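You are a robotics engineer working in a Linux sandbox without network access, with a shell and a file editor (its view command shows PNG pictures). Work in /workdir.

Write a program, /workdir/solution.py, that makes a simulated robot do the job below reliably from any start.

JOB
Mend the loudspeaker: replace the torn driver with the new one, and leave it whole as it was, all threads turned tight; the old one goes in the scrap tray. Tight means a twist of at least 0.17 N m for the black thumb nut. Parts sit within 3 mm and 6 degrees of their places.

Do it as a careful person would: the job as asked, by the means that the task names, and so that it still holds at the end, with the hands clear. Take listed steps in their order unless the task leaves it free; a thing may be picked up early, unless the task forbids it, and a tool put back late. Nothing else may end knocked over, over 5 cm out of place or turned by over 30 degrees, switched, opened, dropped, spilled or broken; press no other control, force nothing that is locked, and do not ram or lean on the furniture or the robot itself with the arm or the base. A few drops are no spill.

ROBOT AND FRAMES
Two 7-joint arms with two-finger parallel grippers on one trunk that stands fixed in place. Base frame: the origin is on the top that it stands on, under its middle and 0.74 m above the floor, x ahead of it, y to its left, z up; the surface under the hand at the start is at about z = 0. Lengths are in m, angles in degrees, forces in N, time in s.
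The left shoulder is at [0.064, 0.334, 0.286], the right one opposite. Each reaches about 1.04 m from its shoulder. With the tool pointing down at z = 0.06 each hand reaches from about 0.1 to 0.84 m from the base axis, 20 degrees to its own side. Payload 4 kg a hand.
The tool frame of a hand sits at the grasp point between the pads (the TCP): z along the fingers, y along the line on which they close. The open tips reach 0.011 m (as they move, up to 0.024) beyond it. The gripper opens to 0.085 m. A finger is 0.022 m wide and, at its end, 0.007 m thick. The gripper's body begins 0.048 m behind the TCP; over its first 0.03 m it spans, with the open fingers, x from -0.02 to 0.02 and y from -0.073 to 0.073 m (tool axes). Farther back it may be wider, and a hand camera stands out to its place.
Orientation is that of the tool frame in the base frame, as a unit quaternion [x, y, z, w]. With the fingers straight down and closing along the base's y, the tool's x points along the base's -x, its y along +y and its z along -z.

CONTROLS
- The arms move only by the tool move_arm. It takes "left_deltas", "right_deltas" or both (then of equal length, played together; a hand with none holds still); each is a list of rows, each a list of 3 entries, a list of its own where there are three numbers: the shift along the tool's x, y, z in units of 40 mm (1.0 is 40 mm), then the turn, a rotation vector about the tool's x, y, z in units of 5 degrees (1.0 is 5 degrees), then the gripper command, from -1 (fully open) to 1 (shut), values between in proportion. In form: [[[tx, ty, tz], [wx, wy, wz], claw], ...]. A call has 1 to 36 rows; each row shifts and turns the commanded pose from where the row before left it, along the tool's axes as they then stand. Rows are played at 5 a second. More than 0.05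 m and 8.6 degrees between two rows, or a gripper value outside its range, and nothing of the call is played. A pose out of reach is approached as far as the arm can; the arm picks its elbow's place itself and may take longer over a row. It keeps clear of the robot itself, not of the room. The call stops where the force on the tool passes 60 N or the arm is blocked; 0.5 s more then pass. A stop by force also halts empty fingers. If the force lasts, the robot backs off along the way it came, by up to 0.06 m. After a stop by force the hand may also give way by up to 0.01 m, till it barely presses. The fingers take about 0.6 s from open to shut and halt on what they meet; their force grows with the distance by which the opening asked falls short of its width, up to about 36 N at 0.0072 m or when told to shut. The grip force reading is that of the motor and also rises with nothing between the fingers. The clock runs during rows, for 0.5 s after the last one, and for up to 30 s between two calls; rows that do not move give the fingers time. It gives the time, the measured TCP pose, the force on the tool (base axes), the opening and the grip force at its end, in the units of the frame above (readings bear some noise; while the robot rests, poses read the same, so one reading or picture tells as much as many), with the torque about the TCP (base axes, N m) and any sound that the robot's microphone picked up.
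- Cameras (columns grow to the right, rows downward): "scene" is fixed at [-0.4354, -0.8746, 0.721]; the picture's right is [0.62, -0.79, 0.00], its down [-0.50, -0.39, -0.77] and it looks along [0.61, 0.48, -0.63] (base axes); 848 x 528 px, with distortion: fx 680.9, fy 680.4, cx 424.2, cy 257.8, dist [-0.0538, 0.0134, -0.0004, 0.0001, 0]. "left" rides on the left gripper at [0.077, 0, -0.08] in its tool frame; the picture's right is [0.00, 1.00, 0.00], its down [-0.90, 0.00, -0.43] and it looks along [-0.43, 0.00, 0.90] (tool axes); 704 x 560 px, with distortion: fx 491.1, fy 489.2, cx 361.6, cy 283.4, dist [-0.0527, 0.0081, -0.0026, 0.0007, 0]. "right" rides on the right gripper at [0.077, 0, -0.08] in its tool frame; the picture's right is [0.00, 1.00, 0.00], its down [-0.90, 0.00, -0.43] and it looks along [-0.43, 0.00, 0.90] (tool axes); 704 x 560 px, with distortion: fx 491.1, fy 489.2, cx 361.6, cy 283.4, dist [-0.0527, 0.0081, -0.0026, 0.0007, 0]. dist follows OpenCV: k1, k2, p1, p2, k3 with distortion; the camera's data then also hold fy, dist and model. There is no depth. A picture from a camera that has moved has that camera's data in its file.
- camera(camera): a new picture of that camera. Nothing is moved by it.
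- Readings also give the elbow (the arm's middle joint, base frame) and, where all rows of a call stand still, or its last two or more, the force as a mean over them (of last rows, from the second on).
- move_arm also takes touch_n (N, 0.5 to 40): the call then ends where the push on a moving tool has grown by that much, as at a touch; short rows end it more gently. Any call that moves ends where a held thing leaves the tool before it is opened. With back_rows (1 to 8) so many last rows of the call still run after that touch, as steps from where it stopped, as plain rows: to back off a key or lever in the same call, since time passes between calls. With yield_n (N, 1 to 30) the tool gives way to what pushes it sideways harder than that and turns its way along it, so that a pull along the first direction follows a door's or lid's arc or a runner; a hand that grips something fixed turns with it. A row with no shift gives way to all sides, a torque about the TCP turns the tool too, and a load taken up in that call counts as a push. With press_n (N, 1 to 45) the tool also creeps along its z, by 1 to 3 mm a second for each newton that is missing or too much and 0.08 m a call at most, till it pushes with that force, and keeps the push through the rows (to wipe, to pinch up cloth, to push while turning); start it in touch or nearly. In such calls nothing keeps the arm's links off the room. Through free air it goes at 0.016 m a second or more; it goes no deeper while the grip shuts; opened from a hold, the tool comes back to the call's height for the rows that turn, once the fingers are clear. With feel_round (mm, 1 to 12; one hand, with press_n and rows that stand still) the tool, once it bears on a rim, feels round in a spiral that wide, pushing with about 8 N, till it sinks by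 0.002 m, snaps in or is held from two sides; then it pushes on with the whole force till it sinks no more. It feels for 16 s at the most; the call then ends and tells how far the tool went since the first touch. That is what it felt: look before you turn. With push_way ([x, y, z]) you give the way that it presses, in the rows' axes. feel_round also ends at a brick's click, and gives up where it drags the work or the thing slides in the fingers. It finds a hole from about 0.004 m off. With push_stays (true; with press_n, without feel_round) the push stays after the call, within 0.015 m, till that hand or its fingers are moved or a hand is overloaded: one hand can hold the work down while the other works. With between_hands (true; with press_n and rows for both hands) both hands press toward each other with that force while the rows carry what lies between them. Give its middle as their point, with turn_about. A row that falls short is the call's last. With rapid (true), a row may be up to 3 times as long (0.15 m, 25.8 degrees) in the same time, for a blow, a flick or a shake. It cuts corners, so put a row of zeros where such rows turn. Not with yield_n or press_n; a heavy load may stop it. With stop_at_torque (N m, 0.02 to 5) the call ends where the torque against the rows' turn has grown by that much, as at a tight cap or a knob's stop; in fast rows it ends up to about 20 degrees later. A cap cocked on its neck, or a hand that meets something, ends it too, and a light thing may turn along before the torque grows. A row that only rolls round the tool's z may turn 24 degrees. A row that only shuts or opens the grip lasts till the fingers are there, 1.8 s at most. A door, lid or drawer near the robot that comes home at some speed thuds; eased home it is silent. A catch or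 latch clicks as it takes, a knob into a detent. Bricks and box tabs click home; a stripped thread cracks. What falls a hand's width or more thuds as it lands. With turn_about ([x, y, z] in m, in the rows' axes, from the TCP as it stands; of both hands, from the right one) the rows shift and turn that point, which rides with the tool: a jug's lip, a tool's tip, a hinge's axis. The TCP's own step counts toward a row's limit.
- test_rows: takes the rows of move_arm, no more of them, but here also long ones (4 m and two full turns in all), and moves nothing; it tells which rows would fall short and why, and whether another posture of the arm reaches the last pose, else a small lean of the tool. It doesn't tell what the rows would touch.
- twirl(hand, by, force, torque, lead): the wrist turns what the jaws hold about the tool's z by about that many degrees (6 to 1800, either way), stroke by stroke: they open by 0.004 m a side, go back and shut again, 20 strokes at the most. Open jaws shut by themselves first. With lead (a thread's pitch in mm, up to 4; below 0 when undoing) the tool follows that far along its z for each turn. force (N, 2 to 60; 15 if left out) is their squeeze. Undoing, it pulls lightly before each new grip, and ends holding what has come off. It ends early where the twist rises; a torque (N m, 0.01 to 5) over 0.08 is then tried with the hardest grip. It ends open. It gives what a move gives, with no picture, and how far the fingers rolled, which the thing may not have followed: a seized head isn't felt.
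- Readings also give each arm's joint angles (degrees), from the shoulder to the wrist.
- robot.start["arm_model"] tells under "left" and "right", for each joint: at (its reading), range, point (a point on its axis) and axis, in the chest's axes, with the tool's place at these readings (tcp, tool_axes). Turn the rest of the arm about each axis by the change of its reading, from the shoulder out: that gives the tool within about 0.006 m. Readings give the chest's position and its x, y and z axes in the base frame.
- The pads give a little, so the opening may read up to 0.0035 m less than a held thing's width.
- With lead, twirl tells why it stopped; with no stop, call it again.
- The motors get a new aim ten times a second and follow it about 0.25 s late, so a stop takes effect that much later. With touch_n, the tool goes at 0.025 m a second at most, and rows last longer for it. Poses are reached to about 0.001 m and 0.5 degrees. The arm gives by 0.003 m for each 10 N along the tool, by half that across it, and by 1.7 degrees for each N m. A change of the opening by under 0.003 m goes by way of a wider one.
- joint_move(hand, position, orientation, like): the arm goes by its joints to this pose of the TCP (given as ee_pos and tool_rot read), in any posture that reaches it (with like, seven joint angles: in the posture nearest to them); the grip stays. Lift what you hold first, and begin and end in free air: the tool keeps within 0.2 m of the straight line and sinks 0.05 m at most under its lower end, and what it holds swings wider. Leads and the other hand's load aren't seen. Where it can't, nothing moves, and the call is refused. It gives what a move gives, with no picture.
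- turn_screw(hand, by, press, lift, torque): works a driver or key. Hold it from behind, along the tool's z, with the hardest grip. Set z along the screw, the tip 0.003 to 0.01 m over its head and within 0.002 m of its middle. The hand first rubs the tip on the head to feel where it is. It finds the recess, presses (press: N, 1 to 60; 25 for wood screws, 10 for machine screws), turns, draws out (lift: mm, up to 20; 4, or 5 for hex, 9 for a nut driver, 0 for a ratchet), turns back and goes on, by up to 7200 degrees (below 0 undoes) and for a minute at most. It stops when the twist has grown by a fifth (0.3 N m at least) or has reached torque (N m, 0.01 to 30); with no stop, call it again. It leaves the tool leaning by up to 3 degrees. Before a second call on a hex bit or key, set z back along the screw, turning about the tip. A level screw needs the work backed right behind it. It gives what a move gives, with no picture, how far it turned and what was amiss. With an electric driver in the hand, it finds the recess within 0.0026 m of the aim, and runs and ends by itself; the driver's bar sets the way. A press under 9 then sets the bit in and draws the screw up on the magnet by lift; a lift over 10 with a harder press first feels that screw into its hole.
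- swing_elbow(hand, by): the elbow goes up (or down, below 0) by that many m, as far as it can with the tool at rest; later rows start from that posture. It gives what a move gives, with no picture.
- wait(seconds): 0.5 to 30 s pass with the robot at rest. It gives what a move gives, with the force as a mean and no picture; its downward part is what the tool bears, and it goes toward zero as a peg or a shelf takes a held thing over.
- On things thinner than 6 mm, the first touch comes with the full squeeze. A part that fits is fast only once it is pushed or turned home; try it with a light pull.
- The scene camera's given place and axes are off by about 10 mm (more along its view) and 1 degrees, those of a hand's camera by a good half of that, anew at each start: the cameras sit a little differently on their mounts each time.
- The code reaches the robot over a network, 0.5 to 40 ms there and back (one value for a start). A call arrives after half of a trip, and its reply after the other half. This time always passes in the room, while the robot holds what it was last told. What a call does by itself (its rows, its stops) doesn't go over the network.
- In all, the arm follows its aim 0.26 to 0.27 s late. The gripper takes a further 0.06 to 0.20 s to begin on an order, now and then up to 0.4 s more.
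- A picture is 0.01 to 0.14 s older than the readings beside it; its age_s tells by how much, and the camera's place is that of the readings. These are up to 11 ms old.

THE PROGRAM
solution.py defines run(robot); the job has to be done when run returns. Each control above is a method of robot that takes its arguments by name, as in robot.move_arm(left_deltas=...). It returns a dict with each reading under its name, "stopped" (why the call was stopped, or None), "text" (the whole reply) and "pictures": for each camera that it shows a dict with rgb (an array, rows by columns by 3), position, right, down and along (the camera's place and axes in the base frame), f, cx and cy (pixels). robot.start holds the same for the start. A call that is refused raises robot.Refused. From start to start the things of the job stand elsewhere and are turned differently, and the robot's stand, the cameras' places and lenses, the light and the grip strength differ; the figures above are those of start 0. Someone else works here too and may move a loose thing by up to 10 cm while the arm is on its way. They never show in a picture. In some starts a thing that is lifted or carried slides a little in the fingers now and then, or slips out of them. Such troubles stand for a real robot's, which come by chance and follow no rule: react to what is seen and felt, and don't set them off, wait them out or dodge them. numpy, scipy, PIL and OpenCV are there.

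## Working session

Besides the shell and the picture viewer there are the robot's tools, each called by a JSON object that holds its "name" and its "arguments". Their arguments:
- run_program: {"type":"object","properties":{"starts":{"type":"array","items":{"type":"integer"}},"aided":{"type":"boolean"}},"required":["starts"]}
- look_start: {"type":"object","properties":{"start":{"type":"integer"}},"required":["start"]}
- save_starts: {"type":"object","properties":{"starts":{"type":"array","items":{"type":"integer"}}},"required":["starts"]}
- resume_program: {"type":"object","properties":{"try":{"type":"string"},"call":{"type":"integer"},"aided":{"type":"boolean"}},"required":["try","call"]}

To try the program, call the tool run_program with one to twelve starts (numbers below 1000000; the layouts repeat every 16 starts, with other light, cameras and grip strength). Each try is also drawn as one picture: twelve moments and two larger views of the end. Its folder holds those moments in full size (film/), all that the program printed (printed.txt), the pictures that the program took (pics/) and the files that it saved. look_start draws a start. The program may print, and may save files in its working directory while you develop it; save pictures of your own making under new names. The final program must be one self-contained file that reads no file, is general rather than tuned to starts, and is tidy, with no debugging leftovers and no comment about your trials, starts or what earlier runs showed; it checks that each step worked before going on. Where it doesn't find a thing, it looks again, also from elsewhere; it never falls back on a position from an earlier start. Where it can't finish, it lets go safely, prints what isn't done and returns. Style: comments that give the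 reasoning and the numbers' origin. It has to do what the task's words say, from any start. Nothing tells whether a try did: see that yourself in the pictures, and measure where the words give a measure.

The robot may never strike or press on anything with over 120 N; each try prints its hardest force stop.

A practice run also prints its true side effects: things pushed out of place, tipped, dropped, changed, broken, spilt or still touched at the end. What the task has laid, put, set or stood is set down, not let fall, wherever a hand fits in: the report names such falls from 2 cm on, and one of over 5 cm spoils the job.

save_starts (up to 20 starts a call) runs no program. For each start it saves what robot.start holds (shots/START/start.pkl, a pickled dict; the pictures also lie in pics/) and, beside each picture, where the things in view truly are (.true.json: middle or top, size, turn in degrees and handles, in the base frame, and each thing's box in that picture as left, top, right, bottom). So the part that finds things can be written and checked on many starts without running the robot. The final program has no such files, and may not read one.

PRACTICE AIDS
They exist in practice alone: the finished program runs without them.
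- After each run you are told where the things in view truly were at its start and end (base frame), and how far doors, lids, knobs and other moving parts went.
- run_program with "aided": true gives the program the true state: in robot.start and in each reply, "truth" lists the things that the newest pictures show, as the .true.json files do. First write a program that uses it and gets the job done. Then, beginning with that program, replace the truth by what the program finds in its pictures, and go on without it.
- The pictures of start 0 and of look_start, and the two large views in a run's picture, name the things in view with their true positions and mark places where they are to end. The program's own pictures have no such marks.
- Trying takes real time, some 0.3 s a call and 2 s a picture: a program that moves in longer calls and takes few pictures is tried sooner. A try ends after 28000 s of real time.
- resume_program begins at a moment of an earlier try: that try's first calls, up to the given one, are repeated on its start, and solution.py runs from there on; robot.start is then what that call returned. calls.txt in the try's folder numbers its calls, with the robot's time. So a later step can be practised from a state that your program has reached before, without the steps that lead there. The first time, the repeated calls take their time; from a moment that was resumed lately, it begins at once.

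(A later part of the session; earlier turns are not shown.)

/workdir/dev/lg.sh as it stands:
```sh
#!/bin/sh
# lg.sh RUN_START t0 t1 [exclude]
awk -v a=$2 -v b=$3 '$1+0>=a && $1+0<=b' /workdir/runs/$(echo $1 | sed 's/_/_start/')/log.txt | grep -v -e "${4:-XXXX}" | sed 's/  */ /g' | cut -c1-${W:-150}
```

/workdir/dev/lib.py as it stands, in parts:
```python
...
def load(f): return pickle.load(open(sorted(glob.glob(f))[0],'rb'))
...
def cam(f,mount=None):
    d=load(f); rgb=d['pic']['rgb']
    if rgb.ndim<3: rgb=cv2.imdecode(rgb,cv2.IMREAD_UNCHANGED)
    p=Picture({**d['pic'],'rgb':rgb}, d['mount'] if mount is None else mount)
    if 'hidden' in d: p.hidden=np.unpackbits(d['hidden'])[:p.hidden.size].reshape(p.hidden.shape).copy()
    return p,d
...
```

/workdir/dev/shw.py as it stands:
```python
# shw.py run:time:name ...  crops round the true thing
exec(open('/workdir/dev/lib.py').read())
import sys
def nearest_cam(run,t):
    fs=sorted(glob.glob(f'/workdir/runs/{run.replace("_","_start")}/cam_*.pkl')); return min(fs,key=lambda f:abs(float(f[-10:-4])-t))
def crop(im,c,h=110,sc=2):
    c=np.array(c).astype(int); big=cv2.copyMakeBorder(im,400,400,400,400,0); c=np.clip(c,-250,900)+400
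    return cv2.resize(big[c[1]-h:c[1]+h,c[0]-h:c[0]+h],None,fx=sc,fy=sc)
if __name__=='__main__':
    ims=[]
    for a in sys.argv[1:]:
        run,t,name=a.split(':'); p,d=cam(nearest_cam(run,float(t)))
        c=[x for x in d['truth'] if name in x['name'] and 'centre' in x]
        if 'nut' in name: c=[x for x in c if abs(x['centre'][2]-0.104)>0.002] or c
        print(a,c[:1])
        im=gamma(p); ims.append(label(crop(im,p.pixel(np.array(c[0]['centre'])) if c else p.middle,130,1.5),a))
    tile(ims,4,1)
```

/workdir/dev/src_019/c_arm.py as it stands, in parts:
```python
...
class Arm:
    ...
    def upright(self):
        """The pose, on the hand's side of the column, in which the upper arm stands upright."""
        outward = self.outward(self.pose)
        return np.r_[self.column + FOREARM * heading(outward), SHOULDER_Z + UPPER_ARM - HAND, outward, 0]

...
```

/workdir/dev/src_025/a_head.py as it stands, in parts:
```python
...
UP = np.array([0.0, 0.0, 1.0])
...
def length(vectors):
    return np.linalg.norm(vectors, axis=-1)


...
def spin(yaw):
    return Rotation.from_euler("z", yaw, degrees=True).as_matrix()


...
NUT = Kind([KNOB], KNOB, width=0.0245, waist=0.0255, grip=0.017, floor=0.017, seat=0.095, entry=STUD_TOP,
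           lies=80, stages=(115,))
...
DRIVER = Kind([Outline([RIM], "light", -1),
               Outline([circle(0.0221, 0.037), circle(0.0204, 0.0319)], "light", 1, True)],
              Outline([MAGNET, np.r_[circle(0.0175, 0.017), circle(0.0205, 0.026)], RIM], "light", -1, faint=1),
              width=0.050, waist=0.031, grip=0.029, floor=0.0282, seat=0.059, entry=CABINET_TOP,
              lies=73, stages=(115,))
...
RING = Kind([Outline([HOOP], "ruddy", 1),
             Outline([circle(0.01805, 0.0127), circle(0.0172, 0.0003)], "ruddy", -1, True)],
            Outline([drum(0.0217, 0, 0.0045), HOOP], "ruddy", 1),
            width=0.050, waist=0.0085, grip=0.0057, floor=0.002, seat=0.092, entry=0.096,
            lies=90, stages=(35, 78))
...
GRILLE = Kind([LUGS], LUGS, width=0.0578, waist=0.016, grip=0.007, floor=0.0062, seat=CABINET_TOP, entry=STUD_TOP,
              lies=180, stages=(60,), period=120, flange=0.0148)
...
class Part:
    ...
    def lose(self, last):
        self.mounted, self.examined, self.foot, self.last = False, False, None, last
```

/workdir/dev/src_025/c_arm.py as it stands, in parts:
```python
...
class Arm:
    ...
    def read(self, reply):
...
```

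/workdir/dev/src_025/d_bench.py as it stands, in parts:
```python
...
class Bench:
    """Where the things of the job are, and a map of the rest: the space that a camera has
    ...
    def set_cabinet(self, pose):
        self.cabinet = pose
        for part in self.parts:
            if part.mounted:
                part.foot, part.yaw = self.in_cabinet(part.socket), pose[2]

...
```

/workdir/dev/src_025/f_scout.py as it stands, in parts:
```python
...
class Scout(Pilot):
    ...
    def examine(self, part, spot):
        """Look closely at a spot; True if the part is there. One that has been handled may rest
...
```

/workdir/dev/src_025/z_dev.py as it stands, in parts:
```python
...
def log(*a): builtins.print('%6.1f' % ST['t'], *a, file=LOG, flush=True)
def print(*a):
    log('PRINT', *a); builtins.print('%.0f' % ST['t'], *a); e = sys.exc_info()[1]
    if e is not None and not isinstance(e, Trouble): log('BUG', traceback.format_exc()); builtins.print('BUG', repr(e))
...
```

View /tmp/m.png

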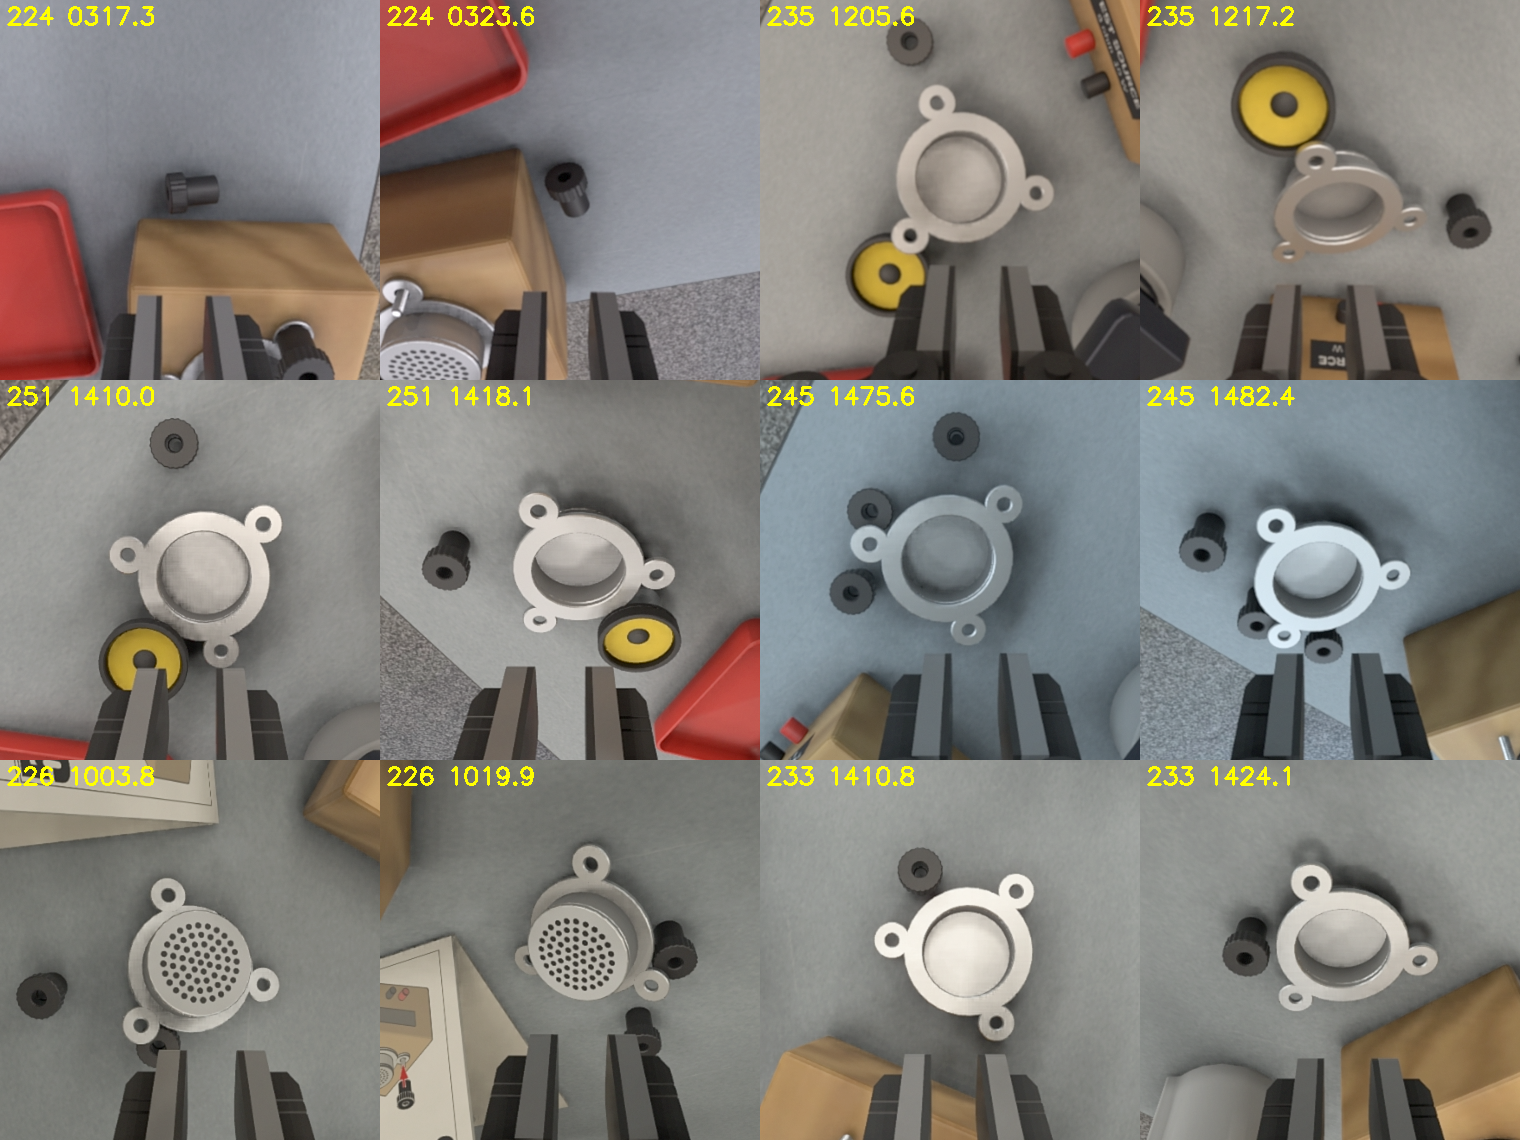

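```bash
cd /workdir && cat > dev/trip.py <<'E'
# collect examine triples with truth -> /tmp/trip.pkl (index only)
exec(open('/workdir/dev/shw.py').read().split("if __name__")[0])
out=[]
for d0 in sorted(glob.glob('/workdir/runs/02[0-9]_start*')):
    if not os.path.exists(d0+'/state_99.pkl'): continue
    fs=sorted(glob.glob(d0+'/cam_*.pkl')); ts=np.array([float(f[-10:-4]) for f in fs]); seen={}; name=None; prev=''
    for l in open(d0+'/log.txt'):
        w=l.split()
        if len(w)>2 and w[1] in('see_hold','see_part','likely'): name=w[2] if w[2]=='nut' else w[3]
        was,prev=prev,w[1] if len(w)>1 else ''
        if prev!='examine' or was!='fallen': continue
        k=np.abs(ts-float(w[0])).argmin(); spot=np.array(re.findall(r'-?[\d.]+',l.split('[')[1].split(']')[0]),float)/1000
        tr=[x for f in fs[k-2:k+1] for x in load(f)['truth'] if 'centre' in x]
        x=[x for x in tr if name in x['name'] and length(np.array(x['centre'][:2])-spot[:2])<0.055 and (name!='nut' or abs(x['centre'][2]-0.104)>0.002)]
        x=min(x,key=lambda x:length(np.array(x['centre'][:2])-spot[:2])) if x else None
        key=(name,tuple(np.round(x['centre'],2)),x['tilt']) if x else 'none'; seen[key]=seen.get(key,0)+1
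        if seen[key]>(3 if x else 3): continue
        others={(t['name'],tuple(np.round(t['centre'],2))):t for t in tr if not x or length(np.array(t['centre'])-x['centre'])>0.004}
        out.append(dict(run=d0,t=w[0],files=fs[k-2:k+1],spot=spot,name=name,x=x,others=list(others.values()),live=w[2]))
pickle.dump(out,open('/workdir/dev/trip.pkl','wb'))
import collections; print(collections.Counter((o['name'],o['x'] is not None) for o in out))
E
python3 dev/trip.py
cat > dev/exb.py <<'E'
# exb.py names half : replay examine on the collected triples
exec(open('/workdir/dev/shw.py').read().split("if __name__")[0])
exec(os.environ.get('PATCH',''))
class S(Scout):
    def __init__(s): pass
    def view(s,*a):
        p,c=s.q.pop(0); return type('A',(),dict(tone=c['tone']))(),p
s=S(); out=[]; T=[o for o in load('/workdir/dev/trip.pkl') if o['name'] in sys.argv[1].split(',')]; h,n=map(int,sys.argv[2].split('/')); t0=time.time()
for o in T[h::n]:
    d=load(o['run']+'/state_99.pkl'); b=s.bench=Bench(d['bench']['open_spots']); b.tray=d['bench']['tray']; c=[t for t in o['others'] if 'cabinet' in t['name']]
    b.set_cabinet(np.r_[np.array(c[0]['centre'][:2])+spin(c[0]['yaw'])[:2,:2]@[0,0.0067],c[0]['yaw']] if c else d['bench']['cabinet'])
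    name,x=o['name'],o['x']; part={'nut':b.nuts[0],'new':b.new,'spacer':b.ring,'grille':b.grille,'torn':b.torn}[name]
    for p in b.parts: p.lose(None)
    for t in o['others']:
        if t['tilt']<3 and any(k in t['name'] for k in ('black thumb','new driver','torn driver','round grille','spacer')):
            k=NUT if 'nut' in t['name'] else GRILLE if 'grille' in t['name'] else RING if 'ring' in t['name'] else DRIVER
            f=np.r_[t['centre'][:2],t['foot_top_z'][0]]-(k is GRILLE)*spin(t['yaw'])@[0,0.0092,0]
            b.parts.append(Part('o',k,np.zeros(3),mounted=False,foot=f,yaw=t['yaw']) if f[2]<0.03 or k is NUT else Part('o',k,UP*k.seat))
    s.q=[cam(f) for f in o['files']]; part.handled=True
    r=s.examine(part,o['spot'])
    if r:
        ax=spin(part.yaw)@[np.sin(np.radians(part.kind.lean)),0,np.cos(np.radians(part.kind.lean))]
        c=part.foot+UP*part.kind.waist+ax*(part.kind.upright.height/2-part.kind.upright.waist)
    ok=(r and x and abs(part.kind.lean-x['tilt'])<8 and length(c-x['centre'])<(0.011 if name=='grille' else 0.003)) or (not r and not x)
    tag='ok' if ok else 'MISS' if not r else 'WRONG'
    out.append(tag)
    if not ok: print(tag,name,o['run'][-12:],o['t'],x and (x['centre'],x['tilt']),r and (c*1000,round(part.kind.lean)),flush=True)
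import collections; print(collections.Counter(out),'%.0fs'%(time.time()-t0))
E
(timeout 550 python3 dev/exb.py nut 0/2 > /tmp/e0.txt 2>&1) & timeout 550 python3 dev/exb.py nut 1/2 > /tmp/e1.txt 2>&1; wait; cat /tmp/e0.txt /tmp/e1.txt
```

```text
Counter({('grille', True): 157, ('grille', False): 27, ('nut', True): 23, ('spacer', True): 20, ('torn', True): 12, ('nut', False): 4, ('torn', False): 2, ('new', True): 1, ('spacer', False): 1})
Counter({'ok': 14}) 109s
MISS nut 025_start238 1546.4 ([0.245, -0.173, 0.015], 0) False
MISS nut 025_start238 1617.4 ([0.245, -0.173, 0.015], 0) False
Counter({'ok': 11, 'MISS': 2}) 104s
```

```bash
cd /workdir && W=170 sh dev/lg.sh 025_251 690 790 "drive" | head -24; echo; W=170 sh dev/lg.sh 025_233 940 1000 "XX" | tail -9; echo;  W=200 sh dev/lg.sh 025_234 1425 1465 "XX" | tail -9
```

```text
 695.9 STOP stopped in row 1 (left hand): the held thing left the tool; the commanded pose is now the measured one [0.0676, -0.2056, 0.1362] [-1.0, -0.4, -1.3] 0.0002
 695.9 PRINT Trying to take off nut 1: it left the fingers
 698.8 STEP 1 take off nut 1 calls 437 cpu 33
 698.8 plan_turning nut 1 left tilt -5.0 -9..63 at 47
 702.5 test: left hand would fall short: row 6, 7, 8 (row 6: the arm would meet the other arm; short by 0.0 m and 4.0 degrees; no clear posture reaches the last pose from
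 702.5 stroke_ends [23. 63.]
 703.9 see_cabinet True [0.59] [ 92.3 -167.8] 142.96 | err [10.3 13.5 0. ] yaw -0.0 tilt 0
 710.4 creep False to 136.1 at (66.9 -201.5 135.6 y46.6 t-4.8) f [-0.4 -0.3 0.9]
 711.5 PRINT Trying to take off nut 1: the fingers shut to 0.000 on nut 1
 714.5 STEP 1 take off nut 1 calls 452 cpu 33
 727.2 likely nut 1 [(0.72, [43.1, -212.1, 85.0]), (0.71, [121.7, -187.4, 85.0]), (0.62, [75.8, -180.3, 85.0])]
 766.3 fallen [ 43.1 -212.1 100. ] ['0.94 l32 z93', '0.42 l77 z95']
 766.3 fallen [ 46.1 -217.6 112.2] ['0.95 l32 z93', '0.45 l75 z95']
 766.3 fallen [ 48.6 -222.4 88.1] ['0.41 l41 z84', '0.41 l144 z73']
 766.3 examine True [ 43.1 -212.1 85. ] | err [-4.9 4.9 -4. ] yaw -125.0 tilt 32
 766.3 find_part nut 1 lean 32.09844141935513 yaw 186 [ 43. -218. 93.4] | err [-5. -1. 4.4] yaw -125.0 tilt 32
 766.3 plan_pick nut 1 on the table left (32.3 -219.1 134.0 y6.0 t36.0) (219.8 -58.8 43.7 y-80.0 t3.9) lean 32->0
 784.6 test: left hand would fall short: row 13, 14, 15, 16, 17, 18, 19, 20, 21, 22, 23, 24 (row 13: the arm would meet the robot's body; short by 0.001 m and 13.0 degree
 784.6 replan: the robot would fall short
 784.6 plan_pick nut 1 on the table left (32.3 -219.1 134.0 y6.0 t36.0) (219.8 -58.8 43.7 y-80.0 t3.9) lean 32->0

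 956.4 fallen [ 146.7 -122.9 16. ] ['0.84 l169 z-1']
 956.4 fallen [ 125.4 -135.3 53.7] ['0.84 l169 z-1', '0.40 l132 z-9']
 956.4 examine True [ 149.8 -122. 0. ] | err [ 2.1 15. 7. ] yaw 152.0 tilt 170
 956.4 find_part the grille lean 169.74293582531868 yaw 227 [ 147.2 -136.7 0. ] | err [-0.5 0.3 7. ] yaw 152.0 tilt 170
 956.4 plan_pick the grille on the table left (147.9 -136.0 36.2 y-133.2 t6.0) (319.5 99.2 36.2 y60.0 t6.0) lean 170->170
 985.5 drive left (147.9 -136.0 71.2 y-133.2 t6.0) top 0.20 q [ 65. 39. -17.] elb 0.06
 986.8 see_part the grille False [0.36] [ 147.2 -136.7 0. ] | err [-0.5 0.3 7. ] yaw 152.0 tilt 170
 994.3 creep False to 36.2 at (147.8 -136.6 35.8 y-133.3 t6.2) f [-0.7 -0.1 0.3]
 996.2 PRINT Trying to put the grille on the table: the fingers shut to 0.013 on the grille

1444.7 replan: no way is clear
1455.1 PRINT Trying to put the grille in its place: the left hand touches something
1456.4 STEP 9 put the grille in its place calls 634 cpu 109
1456.4 replan: no way is clear
1456.4 replan: no way is clear
1456.4 replan: no way is clear
1456.4 replan: no way is clear
1456.4 replan: no way is clear
1456.4 replan: no way is clear
```

```bash
cd /workdir; wc dev/src/*; cat dev/src/a_head.py dev/src/g_job.py
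```

```text
   212   1347   9574 dev/src/a_head.py
   396   2782  21595 dev/src/b_vision.py
   372   2592  20043 dev/src/c_arm.py
   218   1537  12397 dev/src/d_bench.py
   169   1068   9090 dev/src/e_pilot.py
   311   2002  17414 dev/src/f_scout.py
   505   3054  25525 dev/src/g_job.py
   140   1231  10368 dev/src/z_dev.py
  2323  15613 126006 total
"""Mend the loudspeaker: swap its torn driver for the new one.

From the bottom up it is made of cabinet, driver, spacer ring, grille and three thumb nuts.
The nuts, the grille and the ring are parked on the table, the torn driver goes into the scrap
tray, and all is put together again round the new driver.

Lengths are in m and angles in degrees, in the robot's base frame. A tool pose is the row
(x, y, z, yaw, tilt), see down(). The parts' sizes were measured in close-up pictures.
"""
import re
from contextlib import suppress
from dataclasses import dataclass, replace
from functools import cached_property, partial
from itertools import islice, product

import cv2
import numpy as np
from scipy import ndimage
from scipy.optimize import least_squares
from scipy.spatial import cKDTree
from scipy.spatial.transform import Rotation

UP = np.array([0.0, 0.0, 1.0])


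class Trouble(Exception):
    """A step did not work; the text says what was seen or felt."""


class Dropped(Trouble):
    """The fingers no longer hold their part."""


class Replan(Trouble):
    """Nothing is amiss, but the plan no longer fits and has to be made anew."""


class NoWay(Trouble):
    """No pose is left that would do."""


# ---------------------------------------------------------------- geometry

def wrap(angle, period=360):
    return (angle + period / 2) % period - period / 2


def length(vectors):
    return np.linalg.norm(vectors, axis=-1)


def heading(angle):
    return np.stack([np.cos(np.radians(angle)), np.sin(np.radians(angle))], -1)


def bearing(vectors):
    return np.degrees(np.arctan2(vectors[..., 1], vectors[..., 0]))


def spin(yaw):
    return Rotation.from_euler("z", yaw, degrees=True).as_matrix()


def down(yaw, tilt=0.0):
    """Axes of a tool that points down with its camera towards yaw, tilted about the line on
    which the fingers close. Tilted so, the pads still lie flat on an upright round part."""
    angles = np.stack(np.broadcast_arrays(yaw, 180.0, tilt), -1)
    return Rotation.from_euler("ZXY", angles, degrees=True).as_matrix()


def circle(radius, z, at=(0, 0), count=48):
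    return np.c_[np.add(at, radius * heading(np.arange(count) * 360 / count)), np.full(count, z)]


def drum(radius, low, high, at=(0, 0)):
    return np.r_[circle(radius, low, at), circle(radius, high, at)]


def block(xs, ys, zs):
    return np.stack(np.meshgrid(xs, ys, zs, indexing="ij"), -1).reshape(-1, 3)


def rounded_box(half, height, radius):
    steps = np.linspace(0, 90, 4)
    corner = np.array([[*np.cos(np.radians(v)) * heading(u), np.sin(np.radians(v))]
                       for u in steps for v in steps])
    corner = corner * radius + np.array([half, half, height / 2]) - radius
    return np.concatenate([corner * s for s in block(*[(-1, 1)] * 3)]) + UP * height / 2


# ---------------------------------------------------------------- the things of the job

@dataclass(eq=False)
class Outline:
    """An edge that a thing shows: the rim of the union of some convex pieces, or (window) of
    what is seen through all of them. The picture's layer is higher inside if sign is 1,
    lower if it is -1, and either if it is 0."""
    pieces: list
    layer: str
    sign: int
    window: bool = False
    faint: int = 0    # so many of the first pieces hide the others' edge, but show none


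ROLL = 90    # about its own axis, with which a leaning grille has two lugs down and none level


@dataclass(eq=False)
class Kind:
    """A sort of part in one way of resting, in a frame with z up at its foot, which is the
    point of the ground under its waist."""
    outlines: list      # what it shows from above
    body: Outline       # all of it, as it shows from any side
    width: float        # of its waist, which is where it is gripped
    waist: float        # height of the waist's middle
    grip: float         # how high above its foot the finger ends grip it
    floor: float        # how low a tilted finger's corner may come there
    seat: float         # height of its foot in the loudspeaker
    entry: float        # height of its foot where it first could catch on the way in
    lies: float         # its lean when it lies on its side
    stages: tuple       # other leans at which it may be let go, to fall on its side or its foot
    period: float = 5   # of its yaw; a round part is the same at any
    flange: float = 0   # how much wider than its waist it is at its foot
    lean: float = 0     # of its axis towards x, if it has fallen over
    upright: object = None

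    def __post_init__(self):
        points = np.concatenate(self.body.pieces)
        self.radius, self.height = length(points[:, :2]).max(), points[:, 2].max()
        self.upright = self.upright or self

    def leaning(self, lean):
        """The same part with some lean; within 10 degrees it stands on its foot or its head."""
        kind, lean = self.upright, 180 if lean > 170 else lean
        if lean < 10:
            return kind
        axes = Rotation.from_euler("YZ", (lean, ROLL), degrees=True).as_matrix()
        pieces = [(piece - UP * kind.waist) @ axes.T for piece in kind.body.pieces]
        waist = -np.concatenate(pieces)[:, 2].min()
        body = replace(kind.body, pieces=[piece + UP * waist for piece in pieces])
        # A flange that is on top is what the fingers get, and from the side they may get it.
        grip = waist + (kind.waist - 0.002) * (kind.flange > 0 and lean > 135)
        return replace(kind, outlines=[body], body=body, width=kind.width + kind.flange, waist=waist,
                       grip=grip, floor=0.002, period=360 if lean < 180 else kind.period, lean=lean)

    def nearer_upright(self):
        """What a swing of the hand may make of a fallen part; it swings by 120 degrees at most."""
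        leans = [lean for lean in (self.lies, *self.stages) if lean < self.lean - 20]
        return [self.leaning(lean) for lean in (0, *leans) if self.lean - lean <= 120]

    def placed(self, axes, foot):
        return [piece @ axes.T + foot for piece in self.body.pieces]


CABINET_HALF, CABINET_TOP, STUD_TOP = 0.0651, 0.085, 0.102
STUDS = 0.044 * heading(np.array([90, 210, 330]))    # the terminals face the cabinet's -y
BOX = Outline([rounded_box(CABINET_HALF, CABINET_TOP, 0.0042)], "wood", 1)
TERMINALS = block((-0.03, 0.03), (-0.065, -0.085), (0.005, 0.045))
TRAY_HALF, TRAY_RIM, TRAY_FLOOR = np.array([0.07, 0.055]), 0.025, 0.004
TRAY = Outline([np.concatenate([circle(0.010, z, (TRAY_HALF - inset) * s[:2], 16)
                                for z, inset in ((0, 0.015), (TRAY_RIM, 0.010))
                                for s in block((-1, 1), (-1, 1), 0)])], "red", 1)

# The nut's seat is where it rests on the start of its thread; six turns of 1 mm take it home.
# The finger ends grip it 3 mm above the grille's top, over which they sweep as it turns.
NUT_TURNS, PITCH = 6, 0.001
KNOB = Outline([np.r_[circle(0.0081, 0), drum(0.0085, 0.0004, 0.021)], drum(0.0123, 0.021, 0.030)], "light", -1)
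NUT = Kind([KNOB], KNOB, width=0.0245, waist=0.0255, grip=0.017, floor=0.017, seat=0.095, entry=STUD_TOP,
           lies=80, stages=(115,))
# A driver hangs in the cabinet's hole by its rim, which begins 26 mm above its foot.
RIM = np.r_[drum(0.0248, 0.026, 0.0362), circle(0.024, 0.037)]
MAGNET = drum(0.0168, 0, 0.017)    # it mirrors the table
DRIVER = Kind([Outline([RIM], "light", -1),
               Outline([circle(0.0221, 0.037), circle(0.0204, 0.0319)], "light", 1, True)],
              Outline([MAGNET, np.r_[circle(0.0175, 0.017), circle(0.0205, 0.026)], RIM], "light", -1, faint=1),
              width=0.050, waist=0.031, grip=0.029, floor=0.0282, seat=0.059, entry=CABINET_TOP,
              lies=73, stages=(115,))
# The ring's lowest 4 mm sit inside the driver's rim: fingers that went lower would take both.
HOOP = np.r_[drum(0.02485, 0.0045, 0.0124), circle(0.02425, 0.013)]
RING = Kind([Outline([HOOP], "ruddy", 1),
             Outline([circle(0.01805, 0.0127), circle(0.0172, 0.0003)], "ruddy", -1, True)],
            Outline([drum(0.0217, 0, 0.0045), HOOP], "ruddy", 1),
            width=0.050, waist=0.0085, grip=0.0057, floor=0.002, seat=0.092, entry=0.096,
            lies=90, stages=(35, 78))
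# The grille is a cup with three lugs and, on its top, 61 holes in rings of 1, 6, 12, 18, 24.
LUGS = Outline([drum(0.010, 0, 0.004, s) for s in STUDS]
               + [drum(0.0363, 0, 0.004), drum(0.0288, 0, 0.024)], "light", 0)
GRILLE = Kind([LUGS], LUGS, width=0.0578, waist=0.016, grip=0.007, floor=0.0062, seat=CABINET_TOP, entry=STUD_TOP,
              lies=180, stages=(60,), period=120, flange=0.0148)
DOT_STEP = 0.00504
DOTS = np.concatenate([circle(DOT_STEP * k, GRILLE.height, count=max(1, 6 * k))
                       for k in range(5)]) @ spin(90).T


@dataclass(eq=False)
class Part:
    name: str
    kind: Kind
    socket: np.ndarray          # where its foot belongs, in the cabinet's frame
    mounted: bool = True
    foot: np.ndarray = None     # where it was last seen or set down; None in the hand
    yaw: float = 0.0
    last: np.ndarray = None     # where to begin looking for it if it is lost
    handled: bool = False       # only then may it have fallen
    examined: bool = False      # whether foot is what three close views have just agreed on
    shifts: int = 0             # how often it has been moved as it lies, and not stood up
    undone: float = 0.0         # how far a nut has been turned from tight

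    def lose(self, last):
        self.mounted, self.examined, self.foot, self.last = False, False, None, last


# ---------------------------------------------------------------- the job

ON_TABLE, IN_TRAY, IN_PLACE = "on the table", "in the scrap tray", "in its place"
YAWS = np.arange(0, 360, 5)
TILTS = (0, 6, -6, 12, -12, 18, -18, 24, -24, 30, -30, 36, -36)
SWINGS = (*TILTS, 42, -42, 48, -48, 54, -54, 60, 66, 72)    # any more, and the hand lies on the table
# A mean of the wrist's torque may be 0.04 N m off. Only a nut that is home gives as much as HOME.
ASKED, HOME = 0.17, 0.28
SHORTEST = 30    # stroke that is worth making


class Job(Scout):

    # ---- planning

    def grips_at(self, arm, hold, feet, yaws):
        """The hand's poses with a part's foot at feet, and what speaks against each."""
        poses = arm.unwound(hold.poses(feet, yaws))
        cost = self.cost(arm, raised(poses, hold.sunk), hold.kind.width + SPARE, but=hold.part)
        return poses, cost + 0.3 * arm.strain(hold.hover(poses, np.atleast_2d(feet)[0]))

    def goals(self, part, where):
        """Places for a part's foot, and what speaks against each."""
        if where is ON_TABLE:
            return self.bench.spots(part.kind.upright)
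        foot = np.r_[self.bench.tray[:2], TRAY_FLOOR] if where is IN_TRAY else self.bench.in_cabinet(part.socket)
        return foot[None], np.zeros(1)

    def best_placing(self, arm, hold, goals, yaws):
        """The cost, the pose and the foot of the best way to set a part down."""
        if not len(goals[0]):
            return np.inf, None, None
        feet, yaw = np.repeat(goals[0], len(yaws), 0), np.tile(yaws, len(goals[0]))
        poses, cost = self.grips_at(arm, hold, feet, yaw)
        cost += np.repeat(goals[1], len(yaws))
        if hold.kind.lean >= hold.kind.lies and not feet[:, 2].any():    # it is yet to be swung from there
            lying = replace(hold.part, kind=hold.kind)
            cost += np.min([self.grips_at(arm, Hold.planned(lying, tilt, turn), feet, yaw + hold.turn - turn)[1]
                            for tilt, turn in zip((-48, 66) if hold.kind.flange else (-30, 36), (0, 180))], 0)
        return cost.min(), poses[cost.argmin()], feet[cost.argmin()]

    def plan_pick(self, part, where, choices):
        """The best arm and grip to take a part somewhere, of choices (arm, tilt). Returns the
        arm, the hold, the pose that takes it, and the pose, the foot and the kind it ends as."""
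        if part.kind.lean:
            return self.plan_righting(part, where)
        goals, best, least = self.goals(part, where), None, np.inf
        for arm, tilt in choices:
            hold = Hold.planned(part, tilt)
            takes, cost = self.grips_at(arm, hold, part.foot, YAWS)
            cost += 1.5 * (arm is not self.busy) + 0.3 * arm.effort(takes)
            if cost.min() >= least:
                continue
            if part.kind is GRILLE and where is IN_PLACE:    # it goes back the way round it was
                puts, more = self.grips_at(arm, hold, goals[0][0], YAWS + self.bench.cabinet[2] - part.yaw)
                cost += more
                put, foot = puts[cost.argmin()], goals[0][0]
            else:
                more, put, foot = self.best_placing(arm, hold, goals, YAWS[::4] if where is ON_TABLE else YAWS)
                cost += more
            if cost.min() < least:
                best, least = (arm, hold, takes[cost.argmin()], put, foot, part.kind), cost.min()
        if best is None:
            raise NoWay(f"no grip brings {part.name} {where}")
        return best

    def plan_righting(self, part, where):
        """The same for a fallen part, which is gripped across its axis and swung upright. If there
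        is little room for that, it is first moved as it lies; as such it also goes into the tray."""
        kind, goals = part.kind, self.goals(part, where)
        ends, best, least = [*kind.nearer_upright(), kind], None, 80    # which allows a few shifts
        shift = (25 if kind.flange else 8) + 30 * part.shifts    # a grille's swing is steep anywhere
        prices = [(shift if end is kind else end.lean / 30) * (where is ON_TABLE) for end in ends]
        for tilt, arm, turn in product(SWINGS, self.arms, (0, 180)):
            hold = Hold.planned(part, tilt, turn)
            takes, cost = self.grips_at(arm, hold, part.foot, part.yaw - turn + np.arange(0, 360, kind.period))
            take, cost = takes[cost.argmin()], cost.min() + 1.5 * (arm is not self.busy)
            if kind.period == 120 and tilt * heading(turn)[0] > -20:    # the fingers would meet the grille's lugs
                continue
            for after, price in zip(map(hold.swung, ends), prices):
                if min(SWINGS) <= after.tilt <= max(SWINGS) and cost + price < least:
                    more, put, foot = self.best_placing(arm, after, goals, YAWS[::4])
                    if cost + price + more < least:
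                        best, least = (arm, hold, take, put, foot, after.kind), cost + price + more
        if best is None:
            raise NoWay(f"no grip gets hold of {part.name} as it lies")
        return best
< truncated lines 310-417 >
...TABLE)
        raise Trouble(f"{part.name} does not stand up")

    def pick(self, part, where, choices):
        def go():
            if part.kind.lean and where is IN_PLACE:
                raise Trouble(f"{part.name} has fallen over")
            arm, hold, take, put, foot, end = self.plan_pick(part, where, choices)
            self.ready(arm)
            above = hold.hover(take, part.foot)
            self.travel(arm, above, [take, *self.route(arm, above, hold.hover(put, foot)), put])
            self.close_in(arm, hold, take[3])
            return arm, hold, end
        arm, hold, end = persist(go)
        self.shut(arm, part)
        if not self.take_up(arm, hold):
            raise Trouble(f"{part.name} is stuck")
        part.shifts = part.shifts + 1 if end.lean and end is part.kind else 0
        if end is not part.kind:
            arm.hold, part.kind = arm.hold.swung(end), end
        return arm

    def aim(self, arm, where, foot, yaw):
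        """Look at the held part and at its goal; returns the foot and the yaw for it now."""
        bench, hold, picture = self.bench, arm.hold, self.look(arm)
        if where is ON_TABLE:
            patch = np.concatenate([circle(share * hold.kind.radius, 0, foot[:2]) for share in (0.4, 0.8, 1.2)])
            odd = picture.red | picture.wood | picture.yellow | (picture.darkness(151) > 0.45)
            if hold.sure and picture.sample(odd, patch).mean() > 0.1:
                bench.shunned.append(foot)
                raise Replan("something is on that spot")
            return foot, yaw
        # The finger ends clear what lies under them by 3 mm, but by only 1.7 round the ring.
        if where is IN_PLACE and (not hold.sure or hold.sunk > (0.0015 if hold.kind is RING else 0.0023)):
            raise NoWay(f"{hold.part.name} has slid in the fingers")
        if not (self.see_tray if where is IN_TRAY else self.see_cabinet)(picture):
            (self.find_tray if where is IN_TRAY else self.find_cabinet)()
            raise Replan("the goal was moved")
        if hold.kind is GRILLE:
            yaw = bench.cabinet[2] - hold.turn
        return self.goals(hold.part, where)[0][0], yaw

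    def seat(self, arm, foot, yaw):
        """Lower the held part into its place in the cabinet; returns where its foot is."""
        hold, kind = arm.hold, arm.hold.kind
        depth = kind.entry - kind.seat
        for count in range(6):
            arm.move(raised(arm.unwound(hold.poses(foot, yaw))[0], depth + 0.005), step=0.015)
            foot, yaw = self.aim(arm, IN_PLACE, foot, yaw)
            pose = arm.unwound(hold.poses(foot, yaw))[0]
            arm.move(raised(pose, depth + 0.003))
            # A part that catches stays too high by half of depth or more, or by 7 mm.
            enough = pose[2] + min(depth / 3, 0.003)
            if not arm.creep(pose[2] - 0.006):
                raise Trouble(f"nothing bears {hold.part.name} in its place")
            # The arm lands within 1 mm, which is often too much for a nut but seldom for the rest.
            if arm.place[2] > enough and (kind is NUT or count > 1):
                arm.feel_round()
            if arm.place[2] < enough or not self.draw_out(arm, kind, pose[2] + depth + 0.004):
                return foot
        raise Trouble(f"{hold.part.name} will not go in")

    def lower(self, arm, where, yaws=YAWS):
        """Carry the held part to its goal and lower it till it rests there; returns its foot."""
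        hold = arm.hold

        def go():
            tried = YAWS[::4] if where is ON_TABLE else yaws
            if hold.kind is GRILLE and where is IN_PLACE:
                tried = [self.bench.cabinet[2] - hold.turn]
            cost, pose, foot = self.best_placing(arm, hold, self.goals(hold.part, where), tried)
            if np.isinf(cost):
                raise NoWay(f"{hold.part.name} cannot be set down {where} in this grip")
            self.travel(arm, hold.hover(pose, foot), [pose])
            foot, yaw = self.aim(arm, where, foot, pose[3])
            if where is IN_PLACE:
                return self.seat(arm, foot, yaw)
            pose = arm.unwound(hold.poses(foot, yaw))[0]
            doubt = 0.003 + hold.sunk if hold.sure else 0.015
            arm.move(raised(pose, doubt + 0.005), step=0.015)
            if arm.creep(pose[2] - doubt - 0.003) and arm.place[2] < pose[2] + doubt:
                return foot
            self.bench.shunned.append(foot)
            arm.move(hold.hover(pose, foot), step=0.01)
            raise Replan("the part does not rest where it should")
        return persist(go)

    def let_go(self, arm, foot, mounted):
        part, turn = arm.hold.part, arm.hold.turn
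        part.foot, part.yaw, part.mounted = foot, arm.measured()[3] + turn, mounted
        arm.hold = None
        self.bench.refresh()

    def put(self, arm, where):
        """Set the held part down, let go, and see that it is there."""
        hold, part = arm.hold, arm.hold.part
        foot = self.lower(arm, where)
        self.let_go(arm, foot, where is IN_PLACE)
        arm.grip(part.kind.width + SPARE)
        arm.move(hold.hover(arm.pose, foot), step=0.01)
        picture = self.look(arm)
        if part.mounted and self.see_cabinet(picture):
            foot = part.foot
        seen = not part.kind.lean and self.see_part(picture, part)    # one that leans may roll on
        if where is IN_PLACE and not (seen and length(part.foot - foot) < 0.002):
            raise Trouble(f"{part.name} is not seen {where}")
        if not seen:
            self.find_part(part, foot)
        if where is IN_TRAY and self.bench.ground(part.foot) != TRAY_FLOOR:
            raise Trouble(f"{part.name} is not seen {where}")

    def holder(self, part):
        return next((arm for arm in self.arms if arm.hold and arm.hold.part is part), None)

    def bring(self, part, where):
        """Take a part somewhere, by way of the table if no one grip will do for both ends."""
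        choices = [(arm, tilt) for tilt in TILTS for arm in self.arms]
        for _ in range(4):
            self.locate(part)
            if where is ON_TABLE and part.foot is not None and part.foot[2] == 0:
                return
            try:
                self.put(self.holder(part) or self.pick(part, where, choices), where)
                if where is not ON_TABLE:
                    return
            except NoWay:    # neither that grip nor that spot is to be tried again
                holder = self.holder(part)
                if holder:
                    choices = [(arm, tilt) for arm, tilt in choices if arm is not holder or abs(tilt - arm.hold.tilt) > 3]
                elif part.foot is not None:
                    self.bench.shunned.append(part.foot)
                self.put(holder or self.pick(part, ON_TABLE, choices), ON_TABLE)
        raise NoWay(f"no grip brings {part.name} {where}")

    # ---- the nuts

    def sweep(self, arm, hold, yaw):
        """The poses that take the hand round a nut to some yaw."""
        count = int(abs(yaw - arm.pose[3]) / (ROW_TURN + 0.1)) + 1
        return hold.poses(hold.part.foot, np.linspace(arm.pose[3], yaw, count + 1)[1:])

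    def stroke(self, arm, hold, yaw, **options):
        """Turn a gripped nut till the hand has some yaw; True if a torque ended the stroke."""
        nut, before = hold.part, arm.measured()[3]
        poses = self.sweep(arm, hold, yaw)
        poses[:, 2] = arm.pose[2] + PITCH * (poses[:, 3] - arm.pose[3]) / 360
        stopped = arm.play([arm.pose, *poses], **options)
        nut.undone += arm.measured()[3] - before
        # The hand gives way to the nut, but not without end, or it would walk the cabinet away.
        if abs(arm.torque) < 0.06:
            seen = self.bench.in_cabinet(nut.socket)
            nut.foot[:2] = np.clip(nut.foot + 0.3 * (arm.place - arm.pose[:3]), seen - 0.001, seen + 0.001)[:2]
        return stopped

    def regrip(self, arm, hold, yaw):
        """Let go of a nut, turn the hand to some yaw, and grip the nut again."""
        arm.grip(NUT.width + 0.008)
        arm.move(*self.sweep(arm, hold, yaw))
        self.shut(arm, hold.part)

    def grip_nut(self, nut):
        """Grip a nut on its stud; returns the arm, the hold and the yaws at a stroke's ends."""
        def go():
            arm, hold, yaws, easiest = self.plan_turning(nut, self.turning_choices())
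            self.ready(arm)
            pose = hold.poses(nut.foot, easiest)[0]
            self.travel(arm, hold.hover(pose, nut.foot), [pose])
            low, high = self.stroke_ends(arm, hold, yaws)
            if high - low < SHORTEST:
                arm.refuse([pose], "the hand cannot turn there")
            self.close_in(arm, hold, easiest)
            return arm, hold, low, high
        arm, *rest = persist(go)
        self.shut(arm, nut)
        return arm, *rest

    def spin_off(self, arm, hold, low, high):
        """Seen from above, a nut comes off as the yaw grows. Past its thread it only spins."""
        nut = hold.part
        while nut.undone < (NUT_TURNS + 4) * 360:
            self.stroke(arm, hold, high)
            if nut.undone > NUT_TURNS * 360 + 120 and self.take_up(arm, hold):
                return
            self.regrip(arm, hold, low)
        nut.undone = NUT_TURNS * 360
        raise Trouble(f"{nut.name} does not come off")

    def unscrew(self, nut):
        self.locate(nut)
        if nut.mounted:
            self.spin_off(*self.grip_nut(nut))
        self.bring(nut, ON_TABLE)

    def spin_on(self, arm, hold, low, high):
        """Turn a gripped nut till it is tight; False if it never gets so, or does far too soon.

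        Long strokes take it to 60 degrees before its seat. There its torque grows by 0.006 N m
        a degree, so from then on the steps get shorter as the torque grows. From 0.12 N m it has
        15 degrees to go till it is home, which takes up to 70 of the hand's, since the fingers
        slip over the knurl. They mostly do so short of HOME, and the readings fall between the
        torque's peaks; so the longer that goes on, the less they need to be over ASKED."""
        nut, twist, most, past = hold.part, 0.0, 0.0, 0.0
        while most < np.interp(past, (60, 70, 200), (HOME, ASKED + 0.025, ASKED + 0.01)):
            if nut.undone < -2 * 360:
                return False
            if arm.pose[3] - low < 4:
                self.regrip(arm, hold, high)
            by, before = np.clip((0.25 - twist) / 0.01, 5, 24), nut.undone
            if nut.undone - 60 > by and twist < 0.1:
                stopped = self.stroke(arm, hold, max(arm.pose[3] - nut.undone + 60, low), stop_at_torque=0.25)
            else:
                stopped = self.stroke(arm, hold, max(arm.pose[3] - by, low))
            past += (before - nut.undone) * (most > 0.12)
            twist = 0.1 if stopped else arm.twist()
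            most = max(most, twist)
        return nut.undone + past < 360

    def set_on(self, nut):
        """Put a nut on its stud and keep hold of it; returns the same as grip_nut."""
        arm = self.holder(nut)
        if not arm:
            if nut.foot[2] > 0:
                self.bring(nut, ON_TABLE)
            arm, hold, *_ = self.plan_turning(nut, self.turning_choices())
            self.pick(nut, IN_PLACE, [(arm, hold.tilt)])
        try:
            _, hold, yaws, _ = self.plan_turning(nut, [(arm, arm.hold.tilt)])
            foot = self.lower(arm, IN_PLACE, yaws[len(yaws) // 3:])
        except NoWay:
            self.put(arm, ON_TABLE)
            raise
        held = arm.hold
        self.let_go(arm, foot, True)
        nut.undone = NUT_TURNS * 360
        low, high = self.stroke_ends(arm, hold, yaws)
        # The first stroke is made before the fingers let go, so that the thread has the nut.
        self.stroke(arm, held, low, stop_at_torque=0.25)
        if high - low < SHORTEST:
            raise Trouble(f"the hand cannot turn {nut.name} in this grip")
        self.regrip(arm, hold, high)
        return arm, hold, low, high

    def screw_on(self, nut):
        self.locate(nut)
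        nut.undone = min(nut.undone, NUT_TURNS * 360)
        arm, hold, low, high = self.grip_nut(nut) if nut.mounted else self.set_on(nut)
        if not self.spin_on(arm, hold, low, high):
            turned, nut.undone = NUT_TURNS * 360 - nut.undone, max(nut.undone, 0)
            self.regrip(arm, hold, low)
            self.spin_off(arm, hold, low, high)
            raise Trouble(f"{nut.name} was not tight on its seat after {turned:.0f} degrees")
        arm.grip(NUT.width + SPARE)
        self.rise(arm, arm.pose[2] + 0.035)

    # ---- all in order

    def recover(self, height=0.2):
        """Open the fingers that carry nothing, so that they lift nothing, and draw back."""
        for arm in self.arms:
            if arm.hold and (arm.hold.part.mounted or not arm.grips(arm.hold.kind)):
                arm.hold.part.last, arm.hold = arm.place, None
            if not arm.hold and arm.opening == 0:
                arm.grip(min(arm.width + SPARE, FULL_OPENING))
            arm.raise_elbow(0.1)
            self.rise(arm, height)

    def steps(self):
        bench = self.bench
        return [("find the things", self.survey),
                *((f"take off {nut.name}", partial(self.unscrew, nut)) for nut in bench.nuts),
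                *((f"put {part.name} {where}", partial(self.bring, part, where)) for part, where in (
                    (bench.grille, ON_TABLE), (bench.ring, ON_TABLE), (bench.torn, IN_TRAY),
                    (bench.new, IN_PLACE), (bench.ring, IN_PLACE), (bench.grille, IN_PLACE))),
                *((f"screw on {nut.name}", partial(self.screw_on, nut)) for nut in bench.nuts)]

    def mend(self):
        steps = self.steps()
        for number, (name, step) in enumerate(steps):
            if not self.attempt(name, step):
                print("Not done:", "; ".join(name for name, _ in steps[number:]))
                break
        else:
            print("The loudspeaker is mended.")
        self.attempt("take the hands away", self.stand_back)

    def attempt(self, name, step):
        """Try a step till it works, or till the same trouble has come three times in a row."""
        troubles = []
        while len(troubles) < 8 and (len(troubles) < 3 or len(set(troubles[-3:])) > 1):
            for arm in self.arms:
                arm.refused.clear()
            try:
                if troubles:
                    self.recover()
                step()
                return True
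            except Exception as trouble:    # whatever it is, the hands must not stay where they are
                print(f"Trying to {name}: {trouble}")
                troubles.append(str(trouble))
        return False

    def stand_back(self):
        self.recover()
        for arm in self.arms:
            if arm.hold:
                self.put(arm, ON_TABLE)
        self.recover(0.26)


def run(robot):
    Job(robot).mend()
```

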